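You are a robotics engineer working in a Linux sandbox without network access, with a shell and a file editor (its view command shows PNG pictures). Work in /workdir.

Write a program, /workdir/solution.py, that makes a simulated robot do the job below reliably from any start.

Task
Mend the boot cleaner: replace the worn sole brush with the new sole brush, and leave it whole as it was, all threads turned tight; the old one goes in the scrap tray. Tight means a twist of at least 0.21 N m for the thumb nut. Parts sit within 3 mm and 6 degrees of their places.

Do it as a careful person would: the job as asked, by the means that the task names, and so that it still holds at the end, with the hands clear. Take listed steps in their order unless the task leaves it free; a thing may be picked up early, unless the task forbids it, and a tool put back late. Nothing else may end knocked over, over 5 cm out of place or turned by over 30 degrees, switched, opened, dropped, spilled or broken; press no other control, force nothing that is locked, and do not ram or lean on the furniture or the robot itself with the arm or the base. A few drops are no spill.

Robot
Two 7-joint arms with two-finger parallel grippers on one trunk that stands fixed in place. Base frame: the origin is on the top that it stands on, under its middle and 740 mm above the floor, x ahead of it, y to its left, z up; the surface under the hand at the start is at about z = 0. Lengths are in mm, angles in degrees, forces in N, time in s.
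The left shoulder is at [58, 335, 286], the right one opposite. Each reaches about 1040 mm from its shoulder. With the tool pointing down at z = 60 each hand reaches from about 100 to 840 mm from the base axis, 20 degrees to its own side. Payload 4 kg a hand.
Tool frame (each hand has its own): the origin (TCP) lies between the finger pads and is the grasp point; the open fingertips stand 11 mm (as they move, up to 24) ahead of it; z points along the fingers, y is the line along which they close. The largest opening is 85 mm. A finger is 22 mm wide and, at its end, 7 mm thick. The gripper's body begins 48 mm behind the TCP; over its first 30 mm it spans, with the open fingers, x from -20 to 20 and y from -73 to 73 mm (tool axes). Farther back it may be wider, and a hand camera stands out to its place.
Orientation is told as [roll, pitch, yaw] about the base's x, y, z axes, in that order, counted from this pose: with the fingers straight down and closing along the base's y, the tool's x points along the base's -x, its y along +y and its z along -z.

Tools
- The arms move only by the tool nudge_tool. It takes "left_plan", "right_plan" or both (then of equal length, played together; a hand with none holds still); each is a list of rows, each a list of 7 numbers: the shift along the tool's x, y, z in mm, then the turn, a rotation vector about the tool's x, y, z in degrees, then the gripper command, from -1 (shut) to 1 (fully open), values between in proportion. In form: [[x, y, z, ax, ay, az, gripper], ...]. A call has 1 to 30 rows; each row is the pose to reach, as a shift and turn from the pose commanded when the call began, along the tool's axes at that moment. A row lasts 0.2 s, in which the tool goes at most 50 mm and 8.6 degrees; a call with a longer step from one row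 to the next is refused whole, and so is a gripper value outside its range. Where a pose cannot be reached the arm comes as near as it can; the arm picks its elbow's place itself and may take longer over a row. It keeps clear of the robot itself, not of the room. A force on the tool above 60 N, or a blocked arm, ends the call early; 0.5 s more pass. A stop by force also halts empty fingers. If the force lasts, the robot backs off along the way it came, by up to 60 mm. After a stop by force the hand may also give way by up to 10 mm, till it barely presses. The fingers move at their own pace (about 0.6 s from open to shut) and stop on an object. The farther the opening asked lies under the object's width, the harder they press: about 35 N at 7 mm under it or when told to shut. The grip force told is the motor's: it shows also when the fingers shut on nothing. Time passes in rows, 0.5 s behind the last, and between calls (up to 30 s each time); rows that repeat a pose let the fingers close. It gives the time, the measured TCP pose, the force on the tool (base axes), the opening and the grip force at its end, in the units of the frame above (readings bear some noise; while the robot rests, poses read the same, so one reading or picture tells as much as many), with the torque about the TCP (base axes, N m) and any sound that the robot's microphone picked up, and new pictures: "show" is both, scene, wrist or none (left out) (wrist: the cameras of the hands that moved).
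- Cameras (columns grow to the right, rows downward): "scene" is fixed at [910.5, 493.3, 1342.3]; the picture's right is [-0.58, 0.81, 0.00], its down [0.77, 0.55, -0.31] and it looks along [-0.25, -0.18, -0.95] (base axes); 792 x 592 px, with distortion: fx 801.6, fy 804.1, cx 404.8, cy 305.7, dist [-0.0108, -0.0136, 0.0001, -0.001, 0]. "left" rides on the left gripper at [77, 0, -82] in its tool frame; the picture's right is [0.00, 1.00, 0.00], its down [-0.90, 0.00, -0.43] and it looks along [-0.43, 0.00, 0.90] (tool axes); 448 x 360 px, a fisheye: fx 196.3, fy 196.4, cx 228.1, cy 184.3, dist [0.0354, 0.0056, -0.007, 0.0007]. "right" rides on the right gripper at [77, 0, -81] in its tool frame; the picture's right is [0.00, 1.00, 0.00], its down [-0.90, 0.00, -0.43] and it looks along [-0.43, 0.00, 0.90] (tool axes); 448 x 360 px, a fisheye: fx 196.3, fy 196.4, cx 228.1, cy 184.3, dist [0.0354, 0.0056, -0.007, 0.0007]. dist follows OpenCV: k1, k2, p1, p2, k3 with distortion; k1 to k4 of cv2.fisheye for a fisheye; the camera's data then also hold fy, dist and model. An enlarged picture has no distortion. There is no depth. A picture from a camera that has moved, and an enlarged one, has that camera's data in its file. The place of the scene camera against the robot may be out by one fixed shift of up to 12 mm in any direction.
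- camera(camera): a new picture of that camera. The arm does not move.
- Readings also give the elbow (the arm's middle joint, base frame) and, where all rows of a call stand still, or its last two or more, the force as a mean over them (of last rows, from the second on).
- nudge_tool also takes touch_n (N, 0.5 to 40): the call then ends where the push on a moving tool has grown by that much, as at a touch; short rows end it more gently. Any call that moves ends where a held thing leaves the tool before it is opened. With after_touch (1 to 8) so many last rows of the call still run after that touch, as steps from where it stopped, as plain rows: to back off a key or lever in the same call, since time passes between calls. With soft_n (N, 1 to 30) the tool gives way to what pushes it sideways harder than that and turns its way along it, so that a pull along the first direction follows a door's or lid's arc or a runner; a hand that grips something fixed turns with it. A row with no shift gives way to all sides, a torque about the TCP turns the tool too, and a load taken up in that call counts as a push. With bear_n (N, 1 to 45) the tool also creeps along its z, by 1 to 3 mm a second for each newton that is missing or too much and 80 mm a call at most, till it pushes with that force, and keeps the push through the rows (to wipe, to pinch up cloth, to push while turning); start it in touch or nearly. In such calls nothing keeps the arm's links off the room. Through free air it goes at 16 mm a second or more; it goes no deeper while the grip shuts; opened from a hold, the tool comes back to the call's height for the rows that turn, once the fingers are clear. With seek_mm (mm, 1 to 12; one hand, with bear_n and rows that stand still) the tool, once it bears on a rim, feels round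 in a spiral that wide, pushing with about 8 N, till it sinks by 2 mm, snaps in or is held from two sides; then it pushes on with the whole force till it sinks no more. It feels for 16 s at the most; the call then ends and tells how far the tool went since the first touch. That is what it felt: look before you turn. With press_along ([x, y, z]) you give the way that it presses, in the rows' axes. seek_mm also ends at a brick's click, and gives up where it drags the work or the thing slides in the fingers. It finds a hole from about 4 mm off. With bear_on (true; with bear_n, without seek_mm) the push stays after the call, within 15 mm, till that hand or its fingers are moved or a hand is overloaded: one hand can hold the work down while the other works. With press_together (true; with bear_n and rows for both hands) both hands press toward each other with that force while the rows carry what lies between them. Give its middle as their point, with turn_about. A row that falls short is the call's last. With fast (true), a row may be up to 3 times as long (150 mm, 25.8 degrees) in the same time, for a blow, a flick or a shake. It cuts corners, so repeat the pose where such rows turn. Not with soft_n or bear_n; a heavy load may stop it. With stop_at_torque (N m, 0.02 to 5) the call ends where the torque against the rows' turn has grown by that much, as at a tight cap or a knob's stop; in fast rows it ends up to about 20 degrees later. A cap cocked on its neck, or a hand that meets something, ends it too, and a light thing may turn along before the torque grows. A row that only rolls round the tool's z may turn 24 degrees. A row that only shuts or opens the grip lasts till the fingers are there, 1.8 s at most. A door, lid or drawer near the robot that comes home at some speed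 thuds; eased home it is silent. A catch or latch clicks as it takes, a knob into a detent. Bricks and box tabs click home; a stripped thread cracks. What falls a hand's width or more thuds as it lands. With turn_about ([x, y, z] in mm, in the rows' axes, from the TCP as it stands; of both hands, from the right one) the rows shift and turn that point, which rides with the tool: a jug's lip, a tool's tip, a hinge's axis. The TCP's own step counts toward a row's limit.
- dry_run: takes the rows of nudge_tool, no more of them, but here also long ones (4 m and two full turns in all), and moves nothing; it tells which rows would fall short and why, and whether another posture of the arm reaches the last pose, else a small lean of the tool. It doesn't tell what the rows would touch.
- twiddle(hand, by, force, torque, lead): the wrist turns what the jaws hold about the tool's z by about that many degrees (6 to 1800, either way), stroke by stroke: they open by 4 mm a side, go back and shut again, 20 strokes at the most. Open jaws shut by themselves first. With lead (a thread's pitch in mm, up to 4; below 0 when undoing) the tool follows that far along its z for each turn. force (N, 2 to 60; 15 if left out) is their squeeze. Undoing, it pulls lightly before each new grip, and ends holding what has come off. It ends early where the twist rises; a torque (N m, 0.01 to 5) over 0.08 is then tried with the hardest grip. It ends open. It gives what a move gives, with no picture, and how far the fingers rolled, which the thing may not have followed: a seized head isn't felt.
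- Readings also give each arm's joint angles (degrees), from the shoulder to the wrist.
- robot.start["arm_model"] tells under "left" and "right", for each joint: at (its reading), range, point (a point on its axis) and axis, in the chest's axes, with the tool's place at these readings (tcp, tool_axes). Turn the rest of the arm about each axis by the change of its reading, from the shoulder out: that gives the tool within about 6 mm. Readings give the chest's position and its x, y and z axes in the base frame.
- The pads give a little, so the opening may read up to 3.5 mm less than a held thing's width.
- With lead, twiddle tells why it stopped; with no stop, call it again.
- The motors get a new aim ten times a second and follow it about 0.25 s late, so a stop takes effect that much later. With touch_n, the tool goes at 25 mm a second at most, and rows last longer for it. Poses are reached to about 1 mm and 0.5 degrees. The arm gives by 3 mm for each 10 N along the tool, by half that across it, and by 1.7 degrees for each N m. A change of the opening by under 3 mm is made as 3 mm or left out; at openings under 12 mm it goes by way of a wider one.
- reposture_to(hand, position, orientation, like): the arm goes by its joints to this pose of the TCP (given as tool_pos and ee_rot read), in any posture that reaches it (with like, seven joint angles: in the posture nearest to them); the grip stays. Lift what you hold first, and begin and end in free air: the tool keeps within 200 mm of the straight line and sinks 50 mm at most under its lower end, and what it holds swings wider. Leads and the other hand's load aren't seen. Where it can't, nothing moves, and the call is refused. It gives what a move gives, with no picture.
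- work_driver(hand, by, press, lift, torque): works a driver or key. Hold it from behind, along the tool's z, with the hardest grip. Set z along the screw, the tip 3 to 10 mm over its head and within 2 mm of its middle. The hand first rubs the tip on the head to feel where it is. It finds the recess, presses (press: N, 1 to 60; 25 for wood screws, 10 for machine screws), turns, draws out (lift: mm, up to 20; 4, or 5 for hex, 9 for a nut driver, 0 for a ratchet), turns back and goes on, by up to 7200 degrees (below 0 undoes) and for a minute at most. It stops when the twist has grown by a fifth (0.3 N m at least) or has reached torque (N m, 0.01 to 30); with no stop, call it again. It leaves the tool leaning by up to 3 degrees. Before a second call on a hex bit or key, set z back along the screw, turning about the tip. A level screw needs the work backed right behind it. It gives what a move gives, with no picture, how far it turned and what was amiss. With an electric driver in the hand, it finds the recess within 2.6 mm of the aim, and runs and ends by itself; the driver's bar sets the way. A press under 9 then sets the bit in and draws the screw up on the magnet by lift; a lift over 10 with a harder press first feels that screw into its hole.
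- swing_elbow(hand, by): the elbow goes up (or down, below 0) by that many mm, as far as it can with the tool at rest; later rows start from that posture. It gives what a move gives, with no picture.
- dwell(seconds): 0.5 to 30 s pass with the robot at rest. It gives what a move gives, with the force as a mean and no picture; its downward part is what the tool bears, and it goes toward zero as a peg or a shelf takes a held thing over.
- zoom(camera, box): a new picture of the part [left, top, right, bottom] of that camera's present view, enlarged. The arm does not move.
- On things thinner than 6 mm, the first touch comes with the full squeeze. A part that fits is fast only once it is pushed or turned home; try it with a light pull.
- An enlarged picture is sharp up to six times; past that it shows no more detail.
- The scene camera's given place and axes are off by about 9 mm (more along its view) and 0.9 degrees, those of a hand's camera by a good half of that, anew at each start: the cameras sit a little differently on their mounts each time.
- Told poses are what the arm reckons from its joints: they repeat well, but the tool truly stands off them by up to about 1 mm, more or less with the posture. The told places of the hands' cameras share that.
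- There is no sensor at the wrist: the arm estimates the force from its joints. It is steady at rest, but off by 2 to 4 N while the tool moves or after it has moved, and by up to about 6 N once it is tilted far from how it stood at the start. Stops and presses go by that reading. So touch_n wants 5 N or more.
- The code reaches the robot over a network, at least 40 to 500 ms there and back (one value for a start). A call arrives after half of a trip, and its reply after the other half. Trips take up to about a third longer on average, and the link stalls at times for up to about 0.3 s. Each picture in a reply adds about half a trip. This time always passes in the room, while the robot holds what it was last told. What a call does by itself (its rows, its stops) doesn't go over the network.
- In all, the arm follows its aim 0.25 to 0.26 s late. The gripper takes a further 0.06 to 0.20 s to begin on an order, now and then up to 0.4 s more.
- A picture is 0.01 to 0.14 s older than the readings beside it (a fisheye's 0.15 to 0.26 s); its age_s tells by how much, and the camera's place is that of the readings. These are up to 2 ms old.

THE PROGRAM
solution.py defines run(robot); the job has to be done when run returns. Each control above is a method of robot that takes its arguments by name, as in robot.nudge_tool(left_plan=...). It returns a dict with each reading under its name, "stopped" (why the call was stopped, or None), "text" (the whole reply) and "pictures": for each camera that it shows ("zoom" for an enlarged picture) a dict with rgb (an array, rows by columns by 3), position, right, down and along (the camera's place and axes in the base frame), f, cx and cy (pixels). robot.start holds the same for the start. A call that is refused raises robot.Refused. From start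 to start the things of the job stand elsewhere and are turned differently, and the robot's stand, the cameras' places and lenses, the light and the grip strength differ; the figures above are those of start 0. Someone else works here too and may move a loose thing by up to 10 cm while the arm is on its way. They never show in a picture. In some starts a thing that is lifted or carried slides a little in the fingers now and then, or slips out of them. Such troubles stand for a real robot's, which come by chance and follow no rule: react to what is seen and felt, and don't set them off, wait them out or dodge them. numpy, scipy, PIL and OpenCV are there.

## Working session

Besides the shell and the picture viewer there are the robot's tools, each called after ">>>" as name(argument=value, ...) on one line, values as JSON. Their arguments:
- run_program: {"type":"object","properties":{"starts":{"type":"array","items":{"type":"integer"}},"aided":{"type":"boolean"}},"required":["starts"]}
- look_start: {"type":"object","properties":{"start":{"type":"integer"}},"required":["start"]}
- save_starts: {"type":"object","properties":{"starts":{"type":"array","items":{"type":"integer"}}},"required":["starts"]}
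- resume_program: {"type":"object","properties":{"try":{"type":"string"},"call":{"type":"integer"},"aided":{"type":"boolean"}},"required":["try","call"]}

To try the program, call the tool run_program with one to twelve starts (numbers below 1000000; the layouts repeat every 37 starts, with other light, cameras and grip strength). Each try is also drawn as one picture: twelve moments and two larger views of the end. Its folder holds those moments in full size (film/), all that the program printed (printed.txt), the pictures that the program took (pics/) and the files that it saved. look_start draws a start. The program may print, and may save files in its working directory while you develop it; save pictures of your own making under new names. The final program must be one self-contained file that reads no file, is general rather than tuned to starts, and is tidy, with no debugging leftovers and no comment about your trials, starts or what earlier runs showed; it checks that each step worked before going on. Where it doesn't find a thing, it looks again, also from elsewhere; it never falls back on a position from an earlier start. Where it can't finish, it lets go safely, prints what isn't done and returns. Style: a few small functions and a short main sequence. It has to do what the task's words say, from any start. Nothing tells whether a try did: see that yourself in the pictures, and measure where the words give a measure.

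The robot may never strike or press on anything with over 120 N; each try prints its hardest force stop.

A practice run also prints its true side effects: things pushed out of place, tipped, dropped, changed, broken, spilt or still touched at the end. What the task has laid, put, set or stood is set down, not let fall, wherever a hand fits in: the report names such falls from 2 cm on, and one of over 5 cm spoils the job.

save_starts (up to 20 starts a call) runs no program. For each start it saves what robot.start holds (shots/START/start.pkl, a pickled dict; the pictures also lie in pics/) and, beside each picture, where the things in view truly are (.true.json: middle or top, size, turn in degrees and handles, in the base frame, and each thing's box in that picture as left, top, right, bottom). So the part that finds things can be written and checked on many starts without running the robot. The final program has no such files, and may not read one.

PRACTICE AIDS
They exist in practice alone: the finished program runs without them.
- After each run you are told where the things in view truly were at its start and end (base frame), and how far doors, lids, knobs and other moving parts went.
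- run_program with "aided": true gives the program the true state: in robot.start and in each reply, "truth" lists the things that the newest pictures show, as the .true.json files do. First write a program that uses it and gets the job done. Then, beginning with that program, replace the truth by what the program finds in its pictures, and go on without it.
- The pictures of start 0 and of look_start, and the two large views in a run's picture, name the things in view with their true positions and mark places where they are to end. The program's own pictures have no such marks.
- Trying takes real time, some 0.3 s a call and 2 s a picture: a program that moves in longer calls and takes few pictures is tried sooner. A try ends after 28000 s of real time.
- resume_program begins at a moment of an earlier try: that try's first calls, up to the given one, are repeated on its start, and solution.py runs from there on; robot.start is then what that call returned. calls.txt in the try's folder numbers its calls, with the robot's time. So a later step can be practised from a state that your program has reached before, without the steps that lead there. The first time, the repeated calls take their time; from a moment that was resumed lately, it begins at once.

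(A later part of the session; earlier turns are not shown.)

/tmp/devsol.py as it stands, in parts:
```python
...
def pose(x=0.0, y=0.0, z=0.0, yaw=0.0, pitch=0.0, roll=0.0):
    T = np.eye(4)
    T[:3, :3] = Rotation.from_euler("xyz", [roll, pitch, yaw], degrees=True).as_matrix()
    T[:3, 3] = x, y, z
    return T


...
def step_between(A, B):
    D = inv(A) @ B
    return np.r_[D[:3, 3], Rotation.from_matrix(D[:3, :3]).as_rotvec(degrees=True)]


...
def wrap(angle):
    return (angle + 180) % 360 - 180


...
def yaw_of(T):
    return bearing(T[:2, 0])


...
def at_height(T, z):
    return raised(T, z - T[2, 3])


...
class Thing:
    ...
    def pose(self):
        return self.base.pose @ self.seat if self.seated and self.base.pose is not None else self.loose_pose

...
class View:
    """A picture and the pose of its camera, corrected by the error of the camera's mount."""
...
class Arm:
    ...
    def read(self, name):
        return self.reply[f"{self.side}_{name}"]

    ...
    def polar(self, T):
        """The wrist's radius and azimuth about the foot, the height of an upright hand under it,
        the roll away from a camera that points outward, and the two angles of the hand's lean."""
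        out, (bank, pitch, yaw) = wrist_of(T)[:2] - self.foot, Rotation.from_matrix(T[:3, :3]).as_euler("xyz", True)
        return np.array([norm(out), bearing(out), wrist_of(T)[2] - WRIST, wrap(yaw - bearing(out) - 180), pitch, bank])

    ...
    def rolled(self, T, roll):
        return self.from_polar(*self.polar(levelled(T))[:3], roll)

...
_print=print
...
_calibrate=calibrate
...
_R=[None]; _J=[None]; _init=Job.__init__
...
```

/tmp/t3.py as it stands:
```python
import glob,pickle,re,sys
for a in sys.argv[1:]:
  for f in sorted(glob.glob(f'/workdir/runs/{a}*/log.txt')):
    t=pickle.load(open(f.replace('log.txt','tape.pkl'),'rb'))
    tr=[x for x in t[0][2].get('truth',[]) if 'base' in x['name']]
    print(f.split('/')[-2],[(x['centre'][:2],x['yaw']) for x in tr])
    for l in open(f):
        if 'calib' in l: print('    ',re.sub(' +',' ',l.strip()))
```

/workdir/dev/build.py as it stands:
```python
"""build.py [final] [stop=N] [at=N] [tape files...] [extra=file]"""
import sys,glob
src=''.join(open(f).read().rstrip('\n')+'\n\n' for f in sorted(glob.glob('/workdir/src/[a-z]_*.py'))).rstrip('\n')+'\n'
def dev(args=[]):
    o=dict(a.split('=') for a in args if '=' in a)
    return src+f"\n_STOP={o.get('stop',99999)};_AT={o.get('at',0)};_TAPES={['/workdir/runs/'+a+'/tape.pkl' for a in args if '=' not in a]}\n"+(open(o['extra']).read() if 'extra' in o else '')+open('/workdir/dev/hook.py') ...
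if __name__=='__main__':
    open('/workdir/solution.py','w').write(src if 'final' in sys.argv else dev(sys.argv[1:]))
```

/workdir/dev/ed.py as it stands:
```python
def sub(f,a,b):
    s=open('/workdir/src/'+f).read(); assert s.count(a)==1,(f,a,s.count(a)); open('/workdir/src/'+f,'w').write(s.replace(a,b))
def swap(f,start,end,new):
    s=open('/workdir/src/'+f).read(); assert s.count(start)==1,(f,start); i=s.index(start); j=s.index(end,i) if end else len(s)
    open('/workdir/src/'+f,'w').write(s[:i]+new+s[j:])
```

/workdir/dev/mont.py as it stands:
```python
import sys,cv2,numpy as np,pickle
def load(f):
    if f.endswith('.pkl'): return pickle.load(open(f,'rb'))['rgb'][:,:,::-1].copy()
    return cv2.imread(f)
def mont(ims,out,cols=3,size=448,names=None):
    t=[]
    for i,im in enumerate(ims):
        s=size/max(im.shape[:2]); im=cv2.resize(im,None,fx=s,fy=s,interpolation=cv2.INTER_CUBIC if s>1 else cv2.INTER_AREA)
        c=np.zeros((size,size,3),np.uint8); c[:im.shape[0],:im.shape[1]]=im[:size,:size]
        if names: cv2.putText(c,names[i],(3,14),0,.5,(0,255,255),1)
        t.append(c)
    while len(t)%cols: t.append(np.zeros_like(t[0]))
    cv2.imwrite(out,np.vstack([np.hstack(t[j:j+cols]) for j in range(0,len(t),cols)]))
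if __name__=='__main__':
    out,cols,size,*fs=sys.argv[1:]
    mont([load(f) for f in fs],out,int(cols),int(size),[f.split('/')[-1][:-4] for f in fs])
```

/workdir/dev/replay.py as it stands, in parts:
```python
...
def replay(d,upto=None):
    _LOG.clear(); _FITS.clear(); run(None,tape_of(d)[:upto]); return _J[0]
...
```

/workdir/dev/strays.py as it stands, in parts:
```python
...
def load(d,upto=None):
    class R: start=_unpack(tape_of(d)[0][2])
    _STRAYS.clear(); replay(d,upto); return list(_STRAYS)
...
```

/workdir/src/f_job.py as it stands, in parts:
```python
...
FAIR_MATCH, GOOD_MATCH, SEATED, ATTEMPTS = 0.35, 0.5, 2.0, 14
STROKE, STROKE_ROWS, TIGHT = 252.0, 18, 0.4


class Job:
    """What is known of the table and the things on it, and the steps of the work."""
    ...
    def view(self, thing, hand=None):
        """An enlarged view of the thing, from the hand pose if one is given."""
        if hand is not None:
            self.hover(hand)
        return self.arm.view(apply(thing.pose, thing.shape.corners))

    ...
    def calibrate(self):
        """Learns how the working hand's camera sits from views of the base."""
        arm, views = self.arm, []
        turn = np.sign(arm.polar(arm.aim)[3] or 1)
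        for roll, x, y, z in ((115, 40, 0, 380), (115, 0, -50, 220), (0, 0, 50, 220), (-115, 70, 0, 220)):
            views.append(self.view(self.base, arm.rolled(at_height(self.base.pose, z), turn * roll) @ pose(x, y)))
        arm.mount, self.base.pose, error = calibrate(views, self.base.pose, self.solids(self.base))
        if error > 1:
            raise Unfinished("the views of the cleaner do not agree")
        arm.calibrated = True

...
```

>>> run_program(starts=[83,74,89,78,80], aided=true)

```text
start 83: the program ran to its end; ended at 263 s after 117 calls; force stops 0; side effects: none; picture: runs/037_start83/film.png
truly, at the start (base frame, mm): boot cleaner base middle [210.0, 40.0, 62.0], turned 22.0 degrees; keeper frame middle [210.0, 40.0, 42.0], turned 22.0 degrees; new sole brush middle [326.0, 284.0, 20.0], turned -134.0 degrees; side brush middle [128.0, 7.0, 71.0], turned 22.0 degrees; side brush middle [292.0, 73.0, 71.0], turned -158.0 degrees; thumb nut middle [118.0, 2.0, 117.0], turned 22.0 degrees; thumb nut middle [303.0, 77.0, 117.0], turned 22.0 degrees; worn sole brush middle [210.0, 40.0, 34.0], turned 22.0 degrees; scrap top [375.0, -280.0, 4.0], turned 90.0 degrees; scrap tray middle [375.0, -280.0, 15.0], turned 90.0 degrees
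truly, at the end (base frame, mm): boot cleaner base middle [210.0, 40.0, 62.0], turned 22.0 degrees; keeper frame middle [210.0, 40.0, 42.0], turned 22.0 degrees; new sole brush middle [326.0, 284.0, 20.0], turned -134.0 degrees; side brush middle [128.0, 7.0, 71.0], turned 22.0 degrees; side brush middle [292.0, 73.0, 71.0], turned -158.0 degrees; thumb nut middle [118.0, 2.0, 117.0], turned 22.0 degrees; thumb nut middle [303.0, 77.0, 117.0], turned 22.0 degrees; worn sole brush middle [210.0, 40.0, 34.0], turned 22.0 degrees; scrap top [375.0, -280.0, 4.0], turned 90.0 degrees; leaflet middle [-180.0, 92.0, 133.0], turned 89.0 degrees; scrap tray middle [375.0, -280.0, 15.0], turned 90.0 degrees
calls 117 time 262.7 cpu 14

start 74: the program ran to its end; ended at 276 s after 115 calls; force stops 0; side effects: none; picture: runs/037_start74/film.png
truly, at the start (base frame, mm): boot cleaner base middle [478.0, 276.0, 62.0], turned 166.0 degrees; keeper frame middle [478.0, 276.0, 42.0], turned 166.0 degrees; new sole brush middle [220.0, 238.0, 20.0], turned 136.0 degrees; side brush middle [564.0, 254.0, 71.0], turned 166.0 degrees; side brush middle [393.0, 297.0, 71.0], turned -14.0 degrees; thumb nut middle [575.0, 251.0, 117.0], turned 166.0 degrees; thumb nut middle [381.0, 300.0, 117.0], turned 166.0 degrees; worn sole brush middle [478.0, 276.0, 34.0], turned 166.0 degrees; scrap top [780.0, 275.0, 4.0], turned 180.0 degrees; leaflet middle [459.0, -228.0, 133.0], turned 165.0 degrees
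truly, at the end (base frame, mm): boot cleaner base middle [478.0, 276.0, 62.0], turned 166.0 degrees; keeper frame middle [478.0, 276.0, 42.0], turned 166.0 degrees; new sole brush middle [220.0, 238.0, 20.0], turned 136.0 degrees; side brush middle [564.0, 254.0, 71.0], turned 166.0 degrees; side brush middle [393.0, 297.0, 71.0], turned -14.0 degrees; thumb nut middle [575.0, 251.0, 117.0], turned 166.0 degrees; thumb nut middle [381.0, 300.0, 117.0], turned 166.0 degrees; worn sole brush middle [478.0, 276.0, 34.0], turned 166.0 degrees; scrap top [780.0, 275.0, 4.0], turned 180.0 degrees; scrap tray middle [780.0, 275.0, 15.0], turned 180.0 degrees
calls 115 time 275.2 cpu 14

start 89: the program ran to its end; ended at 227 s after 113 calls; force stops 0; side effects: none; picture: runs/037_start89/film.png
truly, at the start (base frame, mm): boot cleaner base middle [462.0, 97.0, 62.0], turned 156.0 degrees; keeper frame middle [462.0, 97.0, 42.0], turned 156.0 degrees; new sole brush middle [265.0, 297.0, 20.0], turned -157.0 degrees; side brush middle [542.0, 61.0, 71.0], turned 156.0 degrees; side brush middle [382.0, 134.0, 71.0], turned -24.0 degrees; thumb nut middle [553.0, 56.0, 117.0], turned 156.0 degrees; thumb nut middle [371.0, 139.0, 117.0], turned 156.0 degrees; worn sole brush middle [462.0, 97.0, 34.0], turned 156.0 degrees; scrap top [780.0, 275.0, 4.0], turned 180.0 degrees; leaflet middle [513.0, -203.0, 133.0], turned -168.0 degrees
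truly, at the end (base frame, mm): boot cleaner base middle [462.0, 97.0, 62.0], turned 156.0 degrees; keeper frame middle [462.0, 97.0, 42.0], turned 156.0 degrees; new sole brush middle [265.0, 297.0, 20.0], turned -157.0 degrees; side brush middle [542.0, 61.0, 71.0], turned 156.0 degrees; side brush middle [382.0, 134.0, 71.0], turned -24.0 degrees; thumb nut middle [553.0, 56.0, 117.0], turned 156.0 degrees; thumb nut middle [371.0, 139.0, 117.0], turned 156.0 degrees; worn sole brush middle [462.0, 97.0, 34.0], turned 156.0 degrees; scrap top [780.0, 275.0, 4.0], turned 180.0 degrees; leaflet middle [513.0, -203.0, 133.0], turned -168.0 degrees; scrap tray middle [780.0, 275.0, 15.0], turned 180.0 degrees
calls 113 time 227.3 cpu 16

start 78: the program ran to its end; ended at 253 s after 118 calls; force stops 0; side effects: none; picture: runs/037_start78/film.png
truly, at the start (base frame, mm): boot cleaner base middle [209.0, 5.0, 62.0], turned 59.0 degrees; keeper frame middle [209.0, 5.0, 42.0], turned 59.0 degrees; new sole brush middle [242.0, 315.0, 20.0], turned 64.0 degrees; side brush middle [164.0, -71.0, 71.0], turned 59.0 degrees; side brush middle [254.0, 81.0, 71.0], turned -121.0 degrees; thumb nut middle [158.0, -81.0, 117.0], turned 59.0 degrees; thumb nut middle [261.0, 91.0, 117.0], turned 59.0 degrees; worn sole brush middle [209.0, 5.0, 34.0], turned 59.0 degrees; scrap top [275.0, -280.0, 4.0], turned 90.0 degrees; scrap tray middle [275.0, -280.0, 15.0], turned 90.0 degrees
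truly, at the end (base frame, mm): boot cleaner base middle [209.0, 5.0, 62.0], turned 59.0 degrees; keeper frame middle [209.0, 5.0, 42.0], turned 59.0 degrees; new sole brush middle [242.0, 315.0, 20.0], turned 64.0 degrees; side brush middle [164.0, -71.0, 71.0], turned 59.0 degrees; side brush middle [254.0, 81.0, 71.0], turned -121.0 degrees; thumb nut middle [158.0, -81.0, 117.0], turned 59.0 degrees; thumb nut middle [261.0, 91.0, 117.0], turned 59.0 degrees; worn sole brush middle [209.0, 5.0, 34.0], turned 59.0 degrees; scrap top [275.0, -280.0, 4.0], turned 90.0 degrees; scrap tray middle [275.0, -280.0, 15.0], turned 90.0 degrees; leaflet middle [-214.0, -59.0, 133.0], turned 99.0 degrees
calls 118 time 252.6 cpu 14

start 80: the program ran to its end; ended at 252 s after 115 calls; force stops 0; side effects: none; picture: runs/037_start80/film.png
truly, at the start (base frame, mm): boot cleaner base middle [460.0, 181.0, 62.0], turned 143.0 degrees; keeper frame middle [460.0, 181.0, 42.0], turned 143.0 degrees; new sole brush middle [202.0, 206.0, 20.0], turned -93.0 degrees; side brush middle [530.0, 127.0, 71.0], turned 143.0 degrees; side brush middle [390.0, 234.0, 71.0], turned -37.0 degrees; thumb nut middle [539.0, 120.0, 117.0], turned 143.0 degrees; thumb nut middle [380.0, 241.0, 117.0], turned 143.0 degrees; worn sole brush middle [460.0, 181.0, 34.0], turned 143.0 degrees; scrap top [780.0, 275.0, 4.0], turned 180.0 degrees; leaflet middle [445.0, -200.0, 133.0], turned -175.0 degrees
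truly, at the end (base frame, mm): boot cleaner base middle [460.0, 181.0, 62.0], turned 143.0 degrees; keeper frame middle [460.0, 181.0, 42.0], turned 143.0 degrees; new sole brush middle [202.0, 206.0, 20.0], turned -93.0 degrees; side brush middle [530.0, 127.0, 71.0], turned 143.0 degrees; side brush middle [390.0, 234.0, 71.0], turned -37.0 degrees; thumb nut middle [539.0, 120.0, 117.0], turned 143.0 degrees; thumb nut middle [380.0, 241.0, 117.0], turned 143.0 degrees; worn sole brush middle [460.0, 181.0, 34.0], turned 143.0 degrees; scrap top [780.0, 275.0, 4.0], turned 180.0 degrees; scrap tray middle [780.0, 275.0, 15.0], turned 180.0 degrees; leaflet middle [445.0, -200.0, 133.0], turned -175.0 degrees
calls 115 time 251.5 cpu 16
```

```bash
cd /workdir; cat > /tmp/t1.py <<'E'
exec(open('/workdir/dev/replay.py').read())
import types; _R[0]=types.SimpleNamespace(rec=[0])
np.set_printoptions(precision=2)
TY={83:22.07,74:-14.2,89:-24.5,78:59.1,80:-37.3}
S={'all':range(16),'old':[12,13,14,15],'a':[0,2,3,5,8,9],'b':[0,2,3,4,5,6,7],'c':[0,2,3,5,6,7,10,11],'d':[0,2,6,7,10,11]}
for s in TY:
    out,T,solids=pickle.load(open(f'runs/037_start{s}/cal.pkl','rb'))
    for side,(V,mount,cam) in out.items():
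        row=[]
        for k,I in S.items():
            views=[]
            for i in I:
                v=View(V[i][0]); v.solids=V[i][1]; views.append(v)
            m,B,e=_calibrate(views,T,solids); H=cam@m@inv(cam)
            if k=='all': H0=H; _print(s,side,'mount',step_between(np.eye(4),H),'res %.2f'%e,'yaw err %.2f'%wrap(2*(yaw_of(B)-TY[s])/2+0 if abs(wrap(yaw_of(B)-TY[s]))<90 else yaw_of(B)-TY[s]+180))
            else: d=step_between(H0,H); row.append(f'{k}: xy {norm(d[:2]):.1f} z {d[2]:+.1f} tilt {norm(d[3:5]):.2f} yaw {d[5]:+.2f}')
        _print('    ',' | '.join(row))
E
python3 /tmp/t1.py
```

```text
83 right mount [ 3.    3.48  5.87 -0.05 -0.39 -0.4 ] res 0.39 yaw err -0.18
     old: xy 1.3 z +1.0 tilt 0.17 yaw -0.03 | a: xy 0.5 z +0.2 tilt 0.03 yaw +0.66 | b: xy 0.5 z +0.3 tilt 0.06 yaw -0.41 | c: xy 1.2 z +0.1 tilt 0.17 yaw -0.40 | d: xy 2.1 z +0.1 tilt 0.30 yaw -0.45
83 left mount [-2.3   3.37  1.74 -0.04  0.1  -0.53] res 0.31 yaw err -0.11
     old: xy 0.3 z +0.8 tilt 0.08 yaw -0.25 | a: xy 0.3 z +0.6 tilt 0.02 yaw -0.08 | b: xy 0.1 z -0.1 tilt 0.03 yaw +0.19 | c: xy 0.4 z -0.2 tilt 0.07 yaw +0.12 | d: xy 0.3 z -0.7 tilt 0.05 yaw +0.13
74 left mount [-1.97  0.87 -3.26  0.04 -0.08 -0.42] res 0.26 yaw err 0.03
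     old: xy 1.8 z +1.2 tilt 0.29 yaw +0.45 | a: xy 0.7 z -0.2 tilt 0.10 yaw +0.14 | b: xy 0.1 z +0.3 tilt 0.02 yaw -0.02 | c: xy 0.3 z +0.1 tilt 0.04 yaw -0.05 | d: xy 0.7 z -0.0 tilt 0.11 yaw -0.07
74 right mount [ 1.01  0.58  4.85  0.44 -0.06  0.78] res 0.39 yaw err 0.15
     old: xy 0.3 z +0.3 tilt 0.01 yaw -0.33 | a: xy 0.4 z -0.1 tilt 0.08 yaw +0.03 | b: xy 0.2 z +0.4 tilt 0.05 yaw -0.08 | c: xy 0.6 z +0.2 tilt 0.05 yaw -0.18 | d: xy 0.6 z +0.4 tilt 0.03 yaw -0.50
89 left mount [-5.16 -5.58  8.12 -0.48  0.46 -0.15] res 0.23 yaw err 0.12
     old: xy 1.8 z +1.1 tilt 0.30 yaw +0.08 | a: xy 0.4 z +0.2 tilt 0.08 yaw -0.01 | b: xy 0.1 z +0.4 tilt 0.02 yaw +0.08 | c: xy 0.5 z +0.3 tilt 0.06 yaw +0.08 | d: xy 0.8 z +0.1 tilt 0.11 yaw +0.09
89 right mount [-0.67  2.62 -2.97 -0.1   0.44  0.4 ] res 0.32 yaw err 0.08
     old: xy 1.0 z +1.3 tilt 0.12 yaw -0.65 | a: xy 0.8 z +0.5 tilt 0.12 yaw +0.22 | b: xy 0.2 z +0.1 tilt 0.04 yaw -0.33 | c: xy 0.4 z -0.3 tilt 0.08 yaw -0.23 | d: xy 1.5 z -0.8 tilt 0.25 yaw -0.36
78 right mount [-0.14  4.9   8.66 -0.17 -0.63  0.52] res 0.21 yaw err -0.05
     old: xy 0.7 z +0.9 tilt 0.04 yaw -0.03 | a: xy 0.4 z -0.0 tilt 0.06 yaw +0.20 | b: xy 0.2 z +0.2 tilt 0.02 yaw +0.02 | c: xy 0.3 z +0.1 tilt 0.05 yaw -0.04 | d: xy 0.6 z +0.1 tilt 0.09 yaw -0.05
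78 left mount [-8.04  7.72  3.11 -0.29  0.64 -0.11] res 0.27 yaw err 0.08
     old: xy 0.1 z +0.6 tilt 0.07 yaw -0.26 | a: xy 0.6 z +0.5 tilt 0.03 yaw +0.52 | b: xy 0.3 z +0.5 tilt 0.04 yaw -0.60 | c: xy 1.2 z +0.3 tilt 0.15 yaw -0.65 | d: xy 2.4 z +0.1 tilt 0.31 yaw -0.79
80 left mount [ 4.97 -0.33 -6.88  0.34 -0.13  0.58] res 0.31 yaw err -0.01
     old: xy 0.7 z +1.1 tilt 0.14 yaw +0.30 | a: xy 0.3 z -0.3 tilt 0.05 yaw +0.53 | b: xy 0.6 z +0.5 tilt 0.08 yaw -0.12 | c: xy 0.5 z +0.3 tilt 0.06 yaw -0.10 | d: xy 0.5 z +0.0 tilt 0.07 yaw -0.10
80 right mount [ 0.39 -2.92 -3.22 -0.04  0.18 -0.16] res 0.20 yaw err -0.02
     old: xy 0.5 z +0.2 tilt 0.13 yaw -0.12 | a: xy 0.1 z +0.3 tilt 0.02 yaw +0.08 | b: xy 0.4 z +0.2 tilt 0.08 yaw +0.12 | c: xy 0.9 z +0.4 tilt 0.11 yaw +0.06 | d: xy 0.6 z +0.1 tilt 0.07 yaw +0.07
```

```bash
cd /workdir; python3 /tmp/t3.py 037; grep -n -m1 -B22 "calib" runs/036_start83/log.txt | cut -c1-150;  grep -n -m1 -B22 "calib" runs/036_start74/log.txt | grep -v "q3" | cut -c1-150
```

```text
037_start74 [([478.0, 276.0], 166.0)]
     calib [-3.51, -1.75, 1.18, 0.08, 1.14, -1.07] [477.2 276.3 0. -12.3 0. 0. ] 0.25
     calib [0.21, 0.54, -5.07, -0.56, 0.33, 0.3] [480. 275.9 0. -15. 0. 0. ] 0.30
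037_start78 [([209.0, 5.0], 59.0)]
     calib [3.0, 3.17, -7.75, -0.52, 0.59, -1.43] [208.5 4.3 0. 60.1 0. 0. ] 0.32
     calib [8.19, -2.66, -7.87, 0.8, -0.32, 0.04] [209.1 4.5 0. 59.1 0. 0. ] 0.28
037_start80 [([460.0, 181.0], 143.0)]
     calib [-3.42, 2.55, 8.22, 0.02, 1.18, -1.26] [458.8 179.9 0. -36.3 0. 0. ] 0.20
     calib [-2.81, -0.66, 2.65, 0.15, -0.15, 0.26] [460.3 180.2 0. -37.5 0. 0. ] 0.17
037_start83 [([210.0, 40.0], 22.0)]
     calib [7.27, 3.44, -4.87, -0.7, -0.98, 1.11] [210.7 40.8 0. 20.9 0. 0. ] 0.29
     calib [3.99, -1.21, -4.31, -0.03, -0.44, 0.88] [211.1 40.4 0. 21.5 0. 0. ] 0.24
037_start89 [([462.0, 97.0], 156.0)]
     calib [-8.43, 1.87, -10.75, 0.68, 0.46, -1.07] [462.3 98.2 0. -23.1 0. 0. ] 0.22
     calib [1.95, -1.22, 1.38, 0.31, -0.02, 0.15] [463.1 97.4 0. -25. 0. 0. ] 0.22
6-  #5 camera {'camera': 'right'}
7-  #6 r 21  t21.0 p[206.7  35.1 399.6] r[  -0.2   -0.1 -112. ] F[0.1 3.2 1.7] Tz-0.16 o85.3/0.0 q3,7 -24,-5 
8-  #7 r 1  t22.0 p[206.8  35.1 399.6] r[  -0.2   -0.1 -112. ] F[0.1 3.3 1.7] Tz-0.17 o85.3/0.0 q3,7 -24,-5 
9-  #8 camera {'camera': 'right'}
10-  #9 r 21  t27.5 p[207.7  34.  399.4] r[  0.1  -0.3 133. ] F[0.2 3.4 1.7] Tz0.0 o85.3/0.1 q3,7 -9,-116 
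11-  #10 r 1  t28.5 p[207.7  34.  399.4] r[  0.1  -0.3 133. ] F[0.4 3.3 1.6] Tz0.0 o85.3/0.0 q3,7 -9,-116 
12-  #11 camera {'camera': 'right'}
13-  #12 r 8  t32.5 p[179.4  75.1 380.2] r[  0.    0.1 133.5] F[2.2 0.7 2.4] Tz0.02 o85.3/0.1 q3,7 -11,-123 
14-  #13 zoom {'camera': 'right', 'box': [133, 42, 324, 191]}
15-  #14 r 11  t35.9 p[243.4  79.9 219.6] r[  0.    0.1 133.5] F[0.2 0.9 1.9] Tz0.01 o85.3/0.0 q3,7 -9,-116 
16-  #15 zoom {'camera': 'right', 'box': [125, 47, 392, 264]}
17-  #16 r 21  t41.5 p[253.8  26.5 219.7] r[   0.1   -0.1 -111.3] F[0.4 1.9 1.8] Tz0.0 o85.3/0.1 q3,7 -35,-7 
18-  #17 r 1  t42.5 p[253.8  26.5 219.7] r[   0.1   -0.1 -111.3] F[0.4 1.8 1.8] Tz0.0 o85.3/0.0 q3,7 -35,-7 
19-  #18 zoom {'camera': 'right', 'box': [67, 14, 334, 279]}
20-  #19 r 21  t48.0 p[277.2  49.4 220.3] r[0.2 0.1 3.6] F[0.3 1.  1.9] Tz-0.07 o85.3/0.0 q3,7 -62,93 
21-  #20 r 1  t49.0 p[277.2  49.4 220.4] r[0.2 0.1 3.6] F[0.3 1.1 1.8] Tz-0.08 o85.3/0.1 q3,7 -62,93 
22-  #21 r swing_elbow {'by': 200} t51.8 p[277.3  49.8 220.3] r[0.2 0.1 3.6] F[0.  0.4 0.9] Tz-0.05 o85.3/0.1 q3,7 -10,120 ['right hand out of reach, 
23-  #22 zoom {'camera': 'right', 'box': [103, 0, 392, 248]}
24-    fit#22 BASE [217.6  37.9  -5.6  22.3  -0.5  -1.3] share 0.98
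25-    fit#22 BASE [221.6  40.4  -1.3  22.3  -0.5  -5.2] share 0.78
26-    fit#22 BASE [209.2  45.   -7.   22.3  -1.    2.6] share 0.97
27-    fit#22 BASE [205.6  35.4  -6.2  22.3   0.1   1.2] share 0.97
28:    calib [8.65, 3.07, -4.73, -0.82, -1.42, 1.68] [210.7  41.3   0.   20.2   0.    0. ] 0.31
6-  #5 camera {'camera': 'left'}
9-  #8 camera {'camera': 'left'}
12-  #11 camera {'camera': 'left'}
14-  #13 zoom {'camera': 'left', 'box': [132, 46, 322, 187]}
16-  #15 zoom {'camera': 'left', 'box': [119, 72, 392, 265]}
19-  #18 zoom {'camera': 'left', 'box': [107, 28, 278, 284]}
22-  #21 zoom {'camera': 'left', 'box': [72, 0, 380, 235]}
23-    fit#21 BASE [480.3 276.4   3.  -13.7   0.1  -1. ] share 0.99
24-    fit#21 BASE [480.  277.6   2.8 -13.7   0.   -1.3] share 0.97
25-    fit#21 BASE [477.  278.    3.3 -13.8  -0.3  -0.9] share 0.99
26-    fit#21 BASE [477.4 274.9   0.1 -13.7   0.7   1.3] share 0.97
27:    calib [-2.81, -2.18, 0.95, -0.0, 1.0, -0.95] [477.3 276.4   0.  -12.5   0.    0. ] 0.23
```

```bash
cd /workdir; cat > /tmp/e.py <<'E'
exec(open('/workdir/dev/ed.py').read())
swap('f_job.py','        arm, views = self.arm, []\n        turn = np.sign','        arm.mount, self.base.pose, error','''        arm, views = self.arm, []
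        turn = np.sign(arm.polar(arm.aim)[3] or 1)
        for roll, y, z in CALIBRATION_VIEWS:
            views.append(self.view(self.base, arm.rolled(at_height(self.base.pose, z), turn * roll) @ pose(y=y)))
''')
sub('f_job.py','STROKE, STROKE_ROWS, TIGHT = 252.0, 18, 0.4\n','''STROKE, STROKE_ROWS, TIGHT = 252.0, 18, 0.4
CALIBRATION_VIEWS = [(115, 0, 380), (-115, 0, 380), (-115, 0, 200), (0, 0, 200), (115, 0, 200),
                     (90, 110, 220), (90, -110, 220)]  # the hand's roll, sideways shift and height
''')
E
python3 /tmp/e.py; python3 dev/build.py; cp -r src /tmp/src_v9; awk 'length>120' src/*.py
```

```text
(no output)
```

>>> run_program(starts=[81,83,87,88,74,54,55,58,60,61,62,78], aided=true)

```text
start 81: the program ran to its end; ended at 1075 s after 405 calls; force stops 0; side effects: none; picture: runs/038_start81/film.png
truly, at the start (base frame, mm): boot cleaner base middle [487.0, 78.0, 62.0], turned -175.0 degrees; keeper frame middle [487.0, 78.0, 42.0], turned -175.0 degrees; new sole brush middle [182.0, 249.0, 20.0], turned -101.0 degrees; side brush middle [575.0, 86.0, 71.0], turned -175.0 degrees; side brush middle [399.0, 71.0, 71.0], turned 5.0 degrees; thumb nut middle [587.0, 87.0, 117.0], turned -175.0 degrees; thumb nut middle [388.0, 70.0, 117.0], turned -175.0 degrees; worn sole brush middle [487.0, 78.0, 34.0], turned -175.0 degrees; scrap top [780.0, 275.0, 4.0], turned 180.0 degrees; leaflet middle [491.0, -186.0, 133.0], turned -174.0 degrees
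truly, at the end (base frame, mm): boot cleaner base middle [487.0, 79.0, 62.0], turned -175.0 degrees; keeper frame middle [488.0, 78.0, 42.0], turned -175.0 degrees; new sole brush middle [488.0, 79.0, 34.0], turned -175.0 degrees; side brush middle [575.0, 87.0, 71.0], turned -175.0 degrees; side brush middle [400.0, 70.0, 71.0], turned 5.0 degrees; thumb nut middle [587.0, 87.0, 117.0], turned 167.0 degrees; thumb nut middle [388.0, 70.0, 117.0], turned 164.0 degrees; worn sole brush middle [781.0, 274.0, 24.0], turned -180.0 degrees; scrap top [780.0, 275.0, 4.0], turned 180.0 degrees; leaflet middle [491.0, -186.0, 133.0], turned -174.0 degrees; scrap tray middle [780.0, 275.0, 15.0], turned 180.0 degrees
>> The boot cleaner is mended.
calls 405 time 1075.4 cpu 24

start 83: the program ran to its end; ended at 1246 s after 416 calls; force stops 0; side effects: none; picture: runs/038_start83/film.png
truly, at the start (base frame, mm): boot cleaner base middle [210.0, 40.0, 62.0], turned 22.0 degrees; keeper frame middle [210.0, 40.0, 42.0], turned 22.0 degrees; new sole brush middle [326.0, 284.0, 20.0], turned -134.0 degrees; side brush middle [128.0, 7.0, 71.0], turned 22.0 degrees; side brush middle [292.0, 73.0, 71.0], turned -158.0 degrees; thumb nut middle [118.0, 2.0, 117.0], turned 22.0 degrees; thumb nut middle [303.0, 77.0, 117.0], turned 22.0 degrees; worn sole brush middle [210.0, 40.0, 34.0], turned 22.0 degrees; scrap top [375.0, -280.0, 4.0], turned 90.0 degrees; scrap tray middle [375.0, -280.0, 15.0], turned 90.0 degrees
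truly, at the end (base frame, mm): boot cleaner base middle [210.0, 40.0, 62.0], turned 22.0 degrees; keeper frame middle [210.0, 40.0, 42.0], turned 22.0 degrees; new sole brush middle [211.0, 40.0, 34.0], turned -158.0 degrees; side brush middle [128.0, 6.0, 71.0], turned 22.0 degrees; side brush middle [293.0, 74.0, 71.0], turned -158.0 degrees; thumb nut middle [118.0, 2.0, 117.0], turned 2.0 degrees; thumb nut middle [303.0, 77.0, 117.0], turned -26.0 degrees; worn sole brush middle [376.0, -282.0, 24.0], turned 89.0 degrees; scrap top [375.0, -280.0, 4.0], turned 90.0 degrees; scrap tray middle [375.0, -280.0, 15.0], turned 90.0 degrees
>> The boot cleaner is mended.
calls 416 time 1246.2 cpu 23

start 87: the program ran to its end; ended at 1334 s after 506 calls; force stops 0; side effects: none; picture: runs/038_start87/film.png
truly, at the start (base frame, mm): boot cleaner base middle [202.0, -31.0, 62.0], turned 81.0 degrees; keeper frame middle [202.0, -31.0, 42.0], turned 81.0 degrees; new sole brush middle [253.0, 225.0, 20.0], turned 102.0 degrees; side brush middle [188.0, -118.0, 71.0], turned 81.0 degrees; side brush middle [217.0, 56.0, 71.0], turned -99.0 degrees; thumb nut middle [186.0, -129.0, 117.0], turned 81.0 degrees; thumb nut middle [219.0, 68.0, 117.0], turned 81.0 degrees; worn sole brush middle [202.0, -31.0, 34.0], turned 81.0 degrees; scrap top [225.0, -330.0, 4.0], turned 90.0 degrees; scrap tray middle [225.0, -330.0, 15.0], turned 90.0 degrees
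truly, at the end (base frame, mm): boot cleaner base middle [202.0, -31.0, 62.0], turned 81.0 degrees; keeper frame middle [202.0, -31.0, 42.0], turned 81.0 degrees; new sole brush middle [202.0, -31.0, 34.0], turned 81.0 degrees; side brush middle [82.0, 196.0, 27.0], turned 174.0 degrees; side brush middle [85.0, 121.0, 38.0], turned -128.0 degrees; thumb nut middle [305.0, -164.0, 8.0], turned 63.0 degrees; thumb nut middle [194.0, 156.0, 8.0], turned -46.0 degrees; worn sole brush middle [224.0, -330.0, 24.0], turned 90.0 degrees; scrap top [225.0, -330.0, 4.0], turned 90.0 degrees; leaflet middle [-210.0, -84.0, 133.0], turned 82.0 degrees
>> the thumb nut does not come free; trying again
>> the thumb nut does not come free; trying again
>> the keeper frame slipped from the fingers; trying again
>> the right arm did not get where it was sent; trying again
>> the side brush slipped from the fingers; trying again
>> the fingers met something on their way to the side brush; trying again
>> the fingers met something on their way to the side brush; trying again
>> the fingers met something on their way to the side brush; trying again
>> the fingers met something on their way to the side brush; trying again
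>> the fingers met something on their way to the side brush; trying again
>> the fingers met something on their way to the side brush; trying again
>> the fingers met something on their way to the side brush; trying again
>> the fingers met something on their way to the side brush; trying again
>> the fingers met something on their way to the side brush; trying again
>> the fingers met something on their way to the side brush; trying again
>> the fingers met something on their way to the side brush; trying again
>> the fingers met something on their way to the side brush; trying again
>> the fingers met something on their way to the side brush; trying again
>> Stopped: the side brush could not be brought to its place. Not done: put in the side brush, put in the side brush, put on the thumb nut, put on the thumb nut.
calls 506 time 1333.9 cpu 41

start 88: the program ran to its end; ended at 915 s after 307 calls; force stops 0; side effects: bs scrap was pushed out of place; picture: runs/038_start88/film.png
truly, at the start (base frame, mm): boot cleaner base middle [542.0, -107.0, 62.0], turned -19.0 degrees; keeper frame middle [542.0, -107.0, 42.0], turned -19.0 degrees; new sole brush middle [913.0, -217.0, 20.0], turned 88.0 degrees; side brush middle [459.0, -78.0, 71.0], turned -19.0 degrees; side brush middle [626.0, -135.0, 71.0], turned 161.0 degrees; thumb nut middle [448.0, -74.0, 117.0], turned -19.0 degrees; thumb nut middle [637.0, -139.0, 117.0], turned -19.0 degrees; worn sole brush middle [542.0, -107.0, 34.0], turned -19.0 degrees; scrap top [399.0, -296.0, 4.0], turned -1.0 degrees; leaflet middle [429.0, 191.0, 133.0], turned -7.0 degrees; scrap tray middle [399.0, -296.0, 15.0], turned -1.0 degrees
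truly, at the end (base frame, mm): boot cleaner base middle [336.0, -197.0, 62.0], turned -109.0 degrees; keeper frame middle [269.0, -50.0, 12.0], turned 76.0 degrees; new sole brush middle [33.0, -153.0, 20.0], turned 109.0 degrees; side brush middle [194.0, 7.0, 38.0], turned -120.0 degrees; side brush middle [668.0, -276.0, 27.0], turned -150.0 degrees; thumb nut middle [581.0, -259.0, 8.0], turned -38.0 degrees; thumb nut middle [646.0, 6.0, 8.0], turned 1.0 degrees; worn sole brush middle [327.0, -396.0, 24.0], turned -29.0 degrees; scrap top [309.0, -406.0, 4.0], turned -28.0 degrees
>> the new sole brush slipped from the fingers; trying again
>> the right arm did not get where it was sent; trying again
>> the new sole brush had to be brought to a handier place; trying again
>> the fingers missed the new sole brush; trying again
>> the left arm did not get where it was sent; trying again
>> the left arm did not get where it was sent; trying again
>> the new sole brush did not come down on its place; trying again
>> the new sole brush did not come down on its place; trying again
>> the new sole brush did not come down on its place; trying again
>> the new sole brush did not come down on its place; trying again
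>> the left arm did not get where it was sent; trying again
>> the left arm did not get where it was sent; trying again
>> Stopped: the new sole brush could not be brought to its place. Not done: put in the new sole brush, put in the keeper frame, put in the side brush, put in the side brush, put on the thumb nut, put on the thumb nut.
calls 307 time 914.5 cpu 27

start 74: the program ran to its end; ended at 1591 s after 557 calls; force stops 0; side effects: none; picture: runs/038_start74/film.png
truly, at the start (base frame, mm): boot cleaner base middle [478.0, 276.0, 62.0], turned 166.0 degrees; keeper frame middle [478.0, 276.0, 42.0], turned 166.0 degrees; new sole brush middle [220.0, 238.0, 20.0], turned 136.0 degrees; side brush middle [564.0, 254.0, 71.0], turned 166.0 degrees; side brush middle [393.0, 297.0, 71.0], turned -14.0 degrees; thumb nut middle [575.0, 251.0, 117.0], turned 166.0 degrees; thumb nut middle [381.0, 300.0, 117.0], turned 166.0 degrees; worn sole brush middle [478.0, 276.0, 34.0], turned 166.0 degrees; scrap top [780.0, 275.0, 4.0], turned 180.0 degrees; leaflet middle [459.0, -228.0, 133.0], turned 165.0 degrees
truly, at the end (base frame, mm): boot cleaner base middle [479.0, 276.0, 62.0], turned 166.0 degrees; keeper frame middle [479.0, 275.0, 42.0], turned 166.0 degrees; new sole brush middle [479.0, 275.0, 34.0], turned -14.0 degrees; side brush middle [564.0, 254.0, 71.0], turned 166.0 degrees; side brush middle [394.0, 296.0, 71.0], turned -14.0 degrees; thumb nut middle [576.0, 251.0, 117.0], turned 104.0 degrees; thumb nut middle [382.0, 300.0, 117.0], turned 137.0 degrees; worn sole brush middle [780.0, 275.0, 24.0], turned -180.0 degrees; scrap top [780.0, 275.0, 4.0], turned 180.0 degrees; scrap tray middle [780.0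, 275.0, 15.0], turned 180.0 degrees
>> the new sole brush slipped from the fingers; trying again
>> the side brush slipped from the fingers; trying again
>> the side brush slipped from the fingers; trying again
>> the thumb nut slipped from the fingers; trying again
>> The boot cleaner is mended.
calls 557 time 1590.7 cpu 32

start 54: the program ran to its end; ended at 875 s after 361 calls; force stops 0; side effects: none; picture: runs/038_start54/film.png
truly, at the start (base frame, mm): boot cleaner base middle [283.0, -252.0, 62.0], turned 93.0 degrees; keeper frame middle [283.0, -252.0, 42.0], turned 93.0 degrees; new sole brush middle [257.0, 79.0, 20.0], turned -31.0 degrees; side brush middle [288.0, -340.0, 71.0], turned 93.0 degrees; side brush middle [279.0, -164.0, 71.0], turned -87.0 degrees; thumb nut middle [288.0, -352.0, 117.0], turned 93.0 degrees; thumb nut middle [278.0, -152.0, 117.0], turned 93.0 degrees; worn sole brush middle [283.0, -252.0, 34.0], turned 93.0 degrees; scrap top [325.0, -530.0, 4.0], turned 90.0 degrees; scrap tray middle [325.0, -530.0, 15.0], turned 90.0 degrees
truly, at the end (base frame, mm): boot cleaner base middle [283.0, -252.0, 62.0], turned 93.0 degrees; keeper frame middle [79.0, -76.0, 12.0], turned 58.0 degrees; new sole brush middle [283.0, -251.0, 34.0], turned -87.0 degrees; side brush middle [187.0, -571.0, 38.0], turned 120.0 degrees; side brush middle [296.0, -46.0, 38.0], turned 0.0 degrees; thumb nut middle [71.0, -593.0, 8.0], turned 4.0 degrees; thumb nut middle [306.0, 196.0, 8.0], turned 121.0 degrees; worn sole brush middle [323.0, -530.0, 24.0], turned 90.0 degrees; scrap top [325.0, -530.0, 4.0], turned 90.0 degrees; leaflet middle [-229.0, -138.0, 133.0], turned 83.0 degrees
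>> the fingers missed the keeper frame; trying again
>> the left arm did not get where it was sent; trying again
>> the left arm did not get where it was sent; trying again
>> the left arm did not get where it was sent; trying again
>> the left arm did not get where it was sent; trying again
>> the left arm did not get where it was sent; trying again
>> the left arm did not get where it was sent; trying again
>> the left arm did not get where it was sent; trying again
>> the left arm did not get where it was sent; trying again
>> the left arm did not get where it was sent; trying again
>> the left arm did not get where it was sent; trying again
>> the left arm did not get where it was sent; trying again
>> the left arm did not get where it was sent; trying again
>> the left arm did not get where it was sent; trying again
>> Stopped: the keeper frame could not be brought to its place. Not done: put in the keeper frame, put in the side brush, put in the side brush, put on the thumb nut, put on the thumb nut.
calls 361 time 875.1 cpu 21

start 55: the program ran to its end; ended at 1245 s after 424 calls; force stops 0; side effects: none; picture: runs/038_start55/film.png
truly, at the start (base frame, mm): boot cleaner base middle [204.0, 8.0, 62.0], turned 84.0 degrees; keeper frame middle [204.0, 8.0, 42.0], turned 84.0 degrees; new sole brush middle [249.0, 213.0, 20.0], turned 176.0 degrees; side brush middle [195.0, -79.0, 71.0], turned 84.0 degrees; side brush middle [213.0, 96.0, 71.0], turned -96.0 degrees; thumb nut middle [194.0, -91.0, 117.0], turned 84.0 degrees; thumb nut middle [214.0, 108.0, 117.0], turned 84.0 degrees; worn sole brush middle [204.0, 8.0, 34.0], turned 84.0 degrees; scrap top [225.0, -330.0, 4.0], turned 90.0 degrees
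truly, at the end (base frame, mm): boot cleaner base middle [203.0, 8.0, 62.0], turned 84.0 degrees; keeper frame middle [203.0, 8.0, 42.0], turned 84.0 degrees; new sole brush middle [203.0, 8.0, 34.0], turned -96.0 degrees; side brush middle [195.0, -79.0, 71.0], turned 84.0 degrees; side brush middle [212.0, 96.0, 71.0], turned -97.0 degrees; thumb nut middle [193.0, -91.0, 117.0], turned 66.0 degrees; thumb nut middle [214.0, 108.0, 117.0], turned 61.0 degrees; worn sole brush middle [224.0, -331.0, 24.0], turned 90.0 degrees; scrap top [225.0, -330.0, 4.0], turned 90.0 degrees
>> The boot cleaner is mended.
calls 424 time 1245.2 cpu 22

start 58: the program ran to its end; ended at 1127 s after 391 calls; force stops 0; side effects: none; picture: runs/038_start58/film.png
truly, at the start (base frame, mm): boot cleaner base middle [486.0, 142.0, 62.0], turned 174.0 degrees; keeper frame middle [486.0, 142.0, 42.0], turned 174.0 degrees; new sole brush middle [230.0, 227.0, 20.0], turned -160.0 degrees; side brush middle [574.0, 132.0, 71.0], turned 174.0 degrees; side brush middle [398.0, 151.0, 71.0], turned -6.0 degrees; thumb nut middle [585.0, 131.0, 117.0], turned 174.0 degrees; thumb nut middle [387.0, 153.0, 117.0], turned 174.0 degrees; worn sole brush middle [486.0, 142.0, 34.0], turned 174.0 degrees; scrap top [780.0, 275.0, 4.0], turned 180.0 degrees; leaflet middle [498.0, -158.0, 133.0], turned -174.0 degrees
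truly, at the end (base frame, mm): boot cleaner base middle [486.0, 142.0, 62.0], turned 174.0 degrees; keeper frame middle [486.0, 142.0, 42.0], turned 174.0 degrees; new sole brush middle [487.0, 142.0, 34.0], turned -6.0 degrees; side brush middle [573.0, 132.0, 71.0], turned 174.0 degrees; side brush middle [398.0, 151.0, 71.0], turned -7.0 degrees; thumb nut middle [585.0, 131.0, 117.0], turned 153.0 degrees; thumb nut middle [387.0, 153.0, 117.0], turned 154.0 degrees; worn sole brush middle [780.0, 274.0, 24.0], turned -180.0 degrees; scrap top [780.0, 275.0, 4.0], turned 180.0 degrees; leaflet middle [498.0, -158.0, 133.0], turned -174.0 degrees; scrap tray middle [780.0, 275.0, 15.0], turned 180.0 degrees
>> The boot cleaner is mended.
calls 391 time 1126.5 cpu 23

start 60: the program ran to its end; ended at 1044 s after 399 calls; force stops 0; side effects: none; picture: runs/038_start60/film.png
truly, at the start (base frame, mm): boot cleaner base middle [471.0, 167.0, 62.0], turned -147.0 degrees; keeper frame middle [471.0, 167.0, 42.0], turned -147.0 degrees; new sole brush middle [253.0, 227.0, 20.0], turned 86.0 degrees; side brush middle [545.0, 214.0, 71.0], turned -147.0 degrees; side brush middle [397.0, 119.0, 71.0], turned 33.0 degrees; thumb nut middle [555.0, 221.0, 117.0], turned -147.0 degrees; thumb nut middle [387.0, 112.0, 117.0], turned -147.0 degrees; worn sole brush middle [471.0, 167.0, 34.0], turned -147.0 degrees; scrap top [780.0, 275.0, 4.0], turned 180.0 degrees; leaflet middle [559.0, -227.0, 133.0], turned -163.0 degrees
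truly, at the end (base frame, mm): boot cleaner base middle [471.0, 167.0, 62.0], turned -147.0 degrees; keeper frame middle [471.0, 166.0, 42.0], turned -147.0 degrees; new sole brush middle [472.0, 167.0, 34.0], turned 33.0 degrees; side brush middle [546.0, 215.0, 71.0], turned -147.0 degrees; side brush middle [397.0, 118.0, 71.0], turned 33.0 degrees; thumb nut middle [556.0, 221.0, 117.0], turned -170.0 degrees; thumb nut middle [387.0, 112.0, 117.0], turned -165.0 degrees; worn sole brush middle [779.0, 275.0, 24.0], turned -180.0 degrees; scrap top [780.0, 275.0, 4.0], turned -180.0 degrees; scrap tray middle [780.0, 275.0, 15.0], turned -180.0 degrees
>> The boot cleaner is mended.
calls 399 time 1043.7 cpu 23

start 61: the program ran to its end; ended at 1208 s after 396 calls; force stops 0; side effects: none; picture: runs/038_start61/film.png
truly, at the start (base frame, mm): boot cleaner base middle [466.0, 178.0, 62.0], turned -151.0 degrees; keeper frame middle [466.0, 178.0, 42.0], turned -151.0 degrees; new sole brush middle [175.0, 203.0, 20.0], turned 110.0 degrees; side brush middle [543.0, 221.0, 71.0], turned -151.0 degrees; side brush middle [389.0, 135.0, 71.0], turned 29.0 degrees; thumb nut middle [554.0, 227.0, 117.0], turned -151.0 degrees; thumb nut middle [379.0, 130.0, 117.0], turned -151.0 degrees; worn sole brush middle [466.0, 178.0, 34.0], turned -151.0 degrees; scrap top [780.0, 275.0, 4.0], turned 180.0 degrees; leaflet middle [349.0, -192.0, 133.0], turned 171.0 degrees
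truly, at the end (base frame, mm): boot cleaner base middle [466.0, 178.0, 62.0], turned -151.0 degrees; keeper frame middle [467.0, 179.0, 42.0], turned -151.0 degrees; new sole brush middle [466.0, 179.0, 34.0], turned 29.0 degrees; side brush middle [543.0, 222.0, 71.0], turned -151.0 degrees; side brush middle [390.0, 136.0, 71.0], turned 29.0 degrees; thumb nut middle [553.0, 227.0, 117.0], turned -169.0 degrees; thumb nut middle [379.0, 130.0, 117.0], turned -170.0 degrees; worn sole brush middle [779.0, 275.0, 24.0], turned -180.0 degrees; scrap top [780.0, 275.0, 4.0], turned 180.0 degrees; scrap tray middle [780.0, 275.0, 15.0], turned 180.0 degrees
>> The boot cleaner is mended.
calls 396 time 1208.3 cpu 23

start 62: the program ran to its end; ended at 1069 s after 379 calls; force stops 0; side effects: none; picture: runs/038_start62/film.png
truly, at the start (base frame, mm): boot cleaner base middle [467.0, 123.0, 62.0], turned -111.0 degrees; keeper frame middle [467.0, 123.0, 42.0], turned -111.0 degrees; new sole brush middle [251.0, 162.0, 20.0], turned -88.0 degrees; side brush middle [498.0, 205.0, 71.0], turned -111.0 degrees; side brush middle [436.0, 40.0, 71.0], turned 69.0 degrees; thumb nut middle [502.0, 216.0, 117.0], turned -111.0 degrees; thumb nut middle [432.0, 29.0, 117.0], turned -111.0 degrees; worn sole brush middle [467.0, 123.0, 34.0], turned -111.0 degrees; scrap top [780.0, 275.0, 4.0], turned 180.0 degrees; leaflet middle [471.0, -207.0, 133.0], turned 166.0 degrees
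truly, at the end (base frame, mm): boot cleaner base middle [467.0, 122.0, 62.0], turned -110.0 degrees; keeper frame middle [467.0, 123.0, 42.0], turned -110.0 degrees; new sole brush middle [467.0, 123.0, 34.0], turned 69.0 degrees; side brush middle [498.0, 205.0, 71.0], turned -110.0 degrees; side brush middle [436.0, 39.0, 71.0], turned 69.0 degrees; thumb nut middle [502.0, 216.0, 117.0], turned -120.0 degrees; thumb nut middle [432.0, 29.0, 117.0], turned -123.0 degrees; worn sole brush middle [778.0, 272.0, 24.0], turned 0.0 degrees; scrap top [780.0, 275.0, 4.0], turned 180.0 degrees; scrap tray middle [780.0, 275.0, 15.0], turned 180.0 degrees; leaflet middle [471.0, -207.0, 133.0], turned 166.0 degrees
>> The boot cleaner is mended.
calls 379 time 1068.8 cpu 23

start 78: the program ran to its end; ended at 1129 s after 410 calls; force stops 0; side effects: none; picture: runs/038_start78/film.png
truly, at the start (base frame, mm): boot cleaner base middle [209.0, 5.0, 62.0], turned 59.0 degrees; keeper frame middle [209.0, 5.0, 42.0], turned 59.0 degrees; new sole brush middle [242.0, 315.0, 20.0], turned 64.0 degrees; side brush middle [164.0, -71.0, 71.0], turned 59.0 degrees; side brush middle [254.0, 81.0, 71.0], turned -121.0 degrees; thumb nut middle [158.0, -81.0, 117.0], turned 59.0 degrees; thumb nut middle [261.0, 91.0, 117.0], turned 59.0 degrees; worn sole brush middle [209.0, 5.0, 34.0], turned 59.0 degrees; scrap top [275.0, -280.0, 4.0], turned 90.0 degrees; scrap tray middle [275.0, -280.0, 15.0], turned 90.0 degrees
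truly, at the end (base frame, mm): boot cleaner base middle [209.0, 5.0, 62.0], turned 59.0 degrees; keeper frame middle [210.0, 5.0, 42.0], turned 59.0 degrees; new sole brush middle [209.0, 6.0, 34.0], turned 59.0 degrees; side brush middle [164.0, -72.0, 71.0], turned 59.0 degrees; side brush middle [255.0, 81.0, 71.0], turned -121.0 degrees; thumb nut middle [158.0, -81.0, 117.0], turned 10.0 degrees; thumb nut middle [260.0, 91.0, 117.0], turned 38.0 degrees; worn sole brush middle [275.0, -280.0, 24.0], turned 90.0 degrees; scrap top [275.0, -280.0, 4.0], turned 90.0 degrees; scrap tray middle [275.0, -280.0, 15.0], turned 90.0 degrees
>> The boot cleaner is mended.
calls 410 time 1128.6 cpu 22
```

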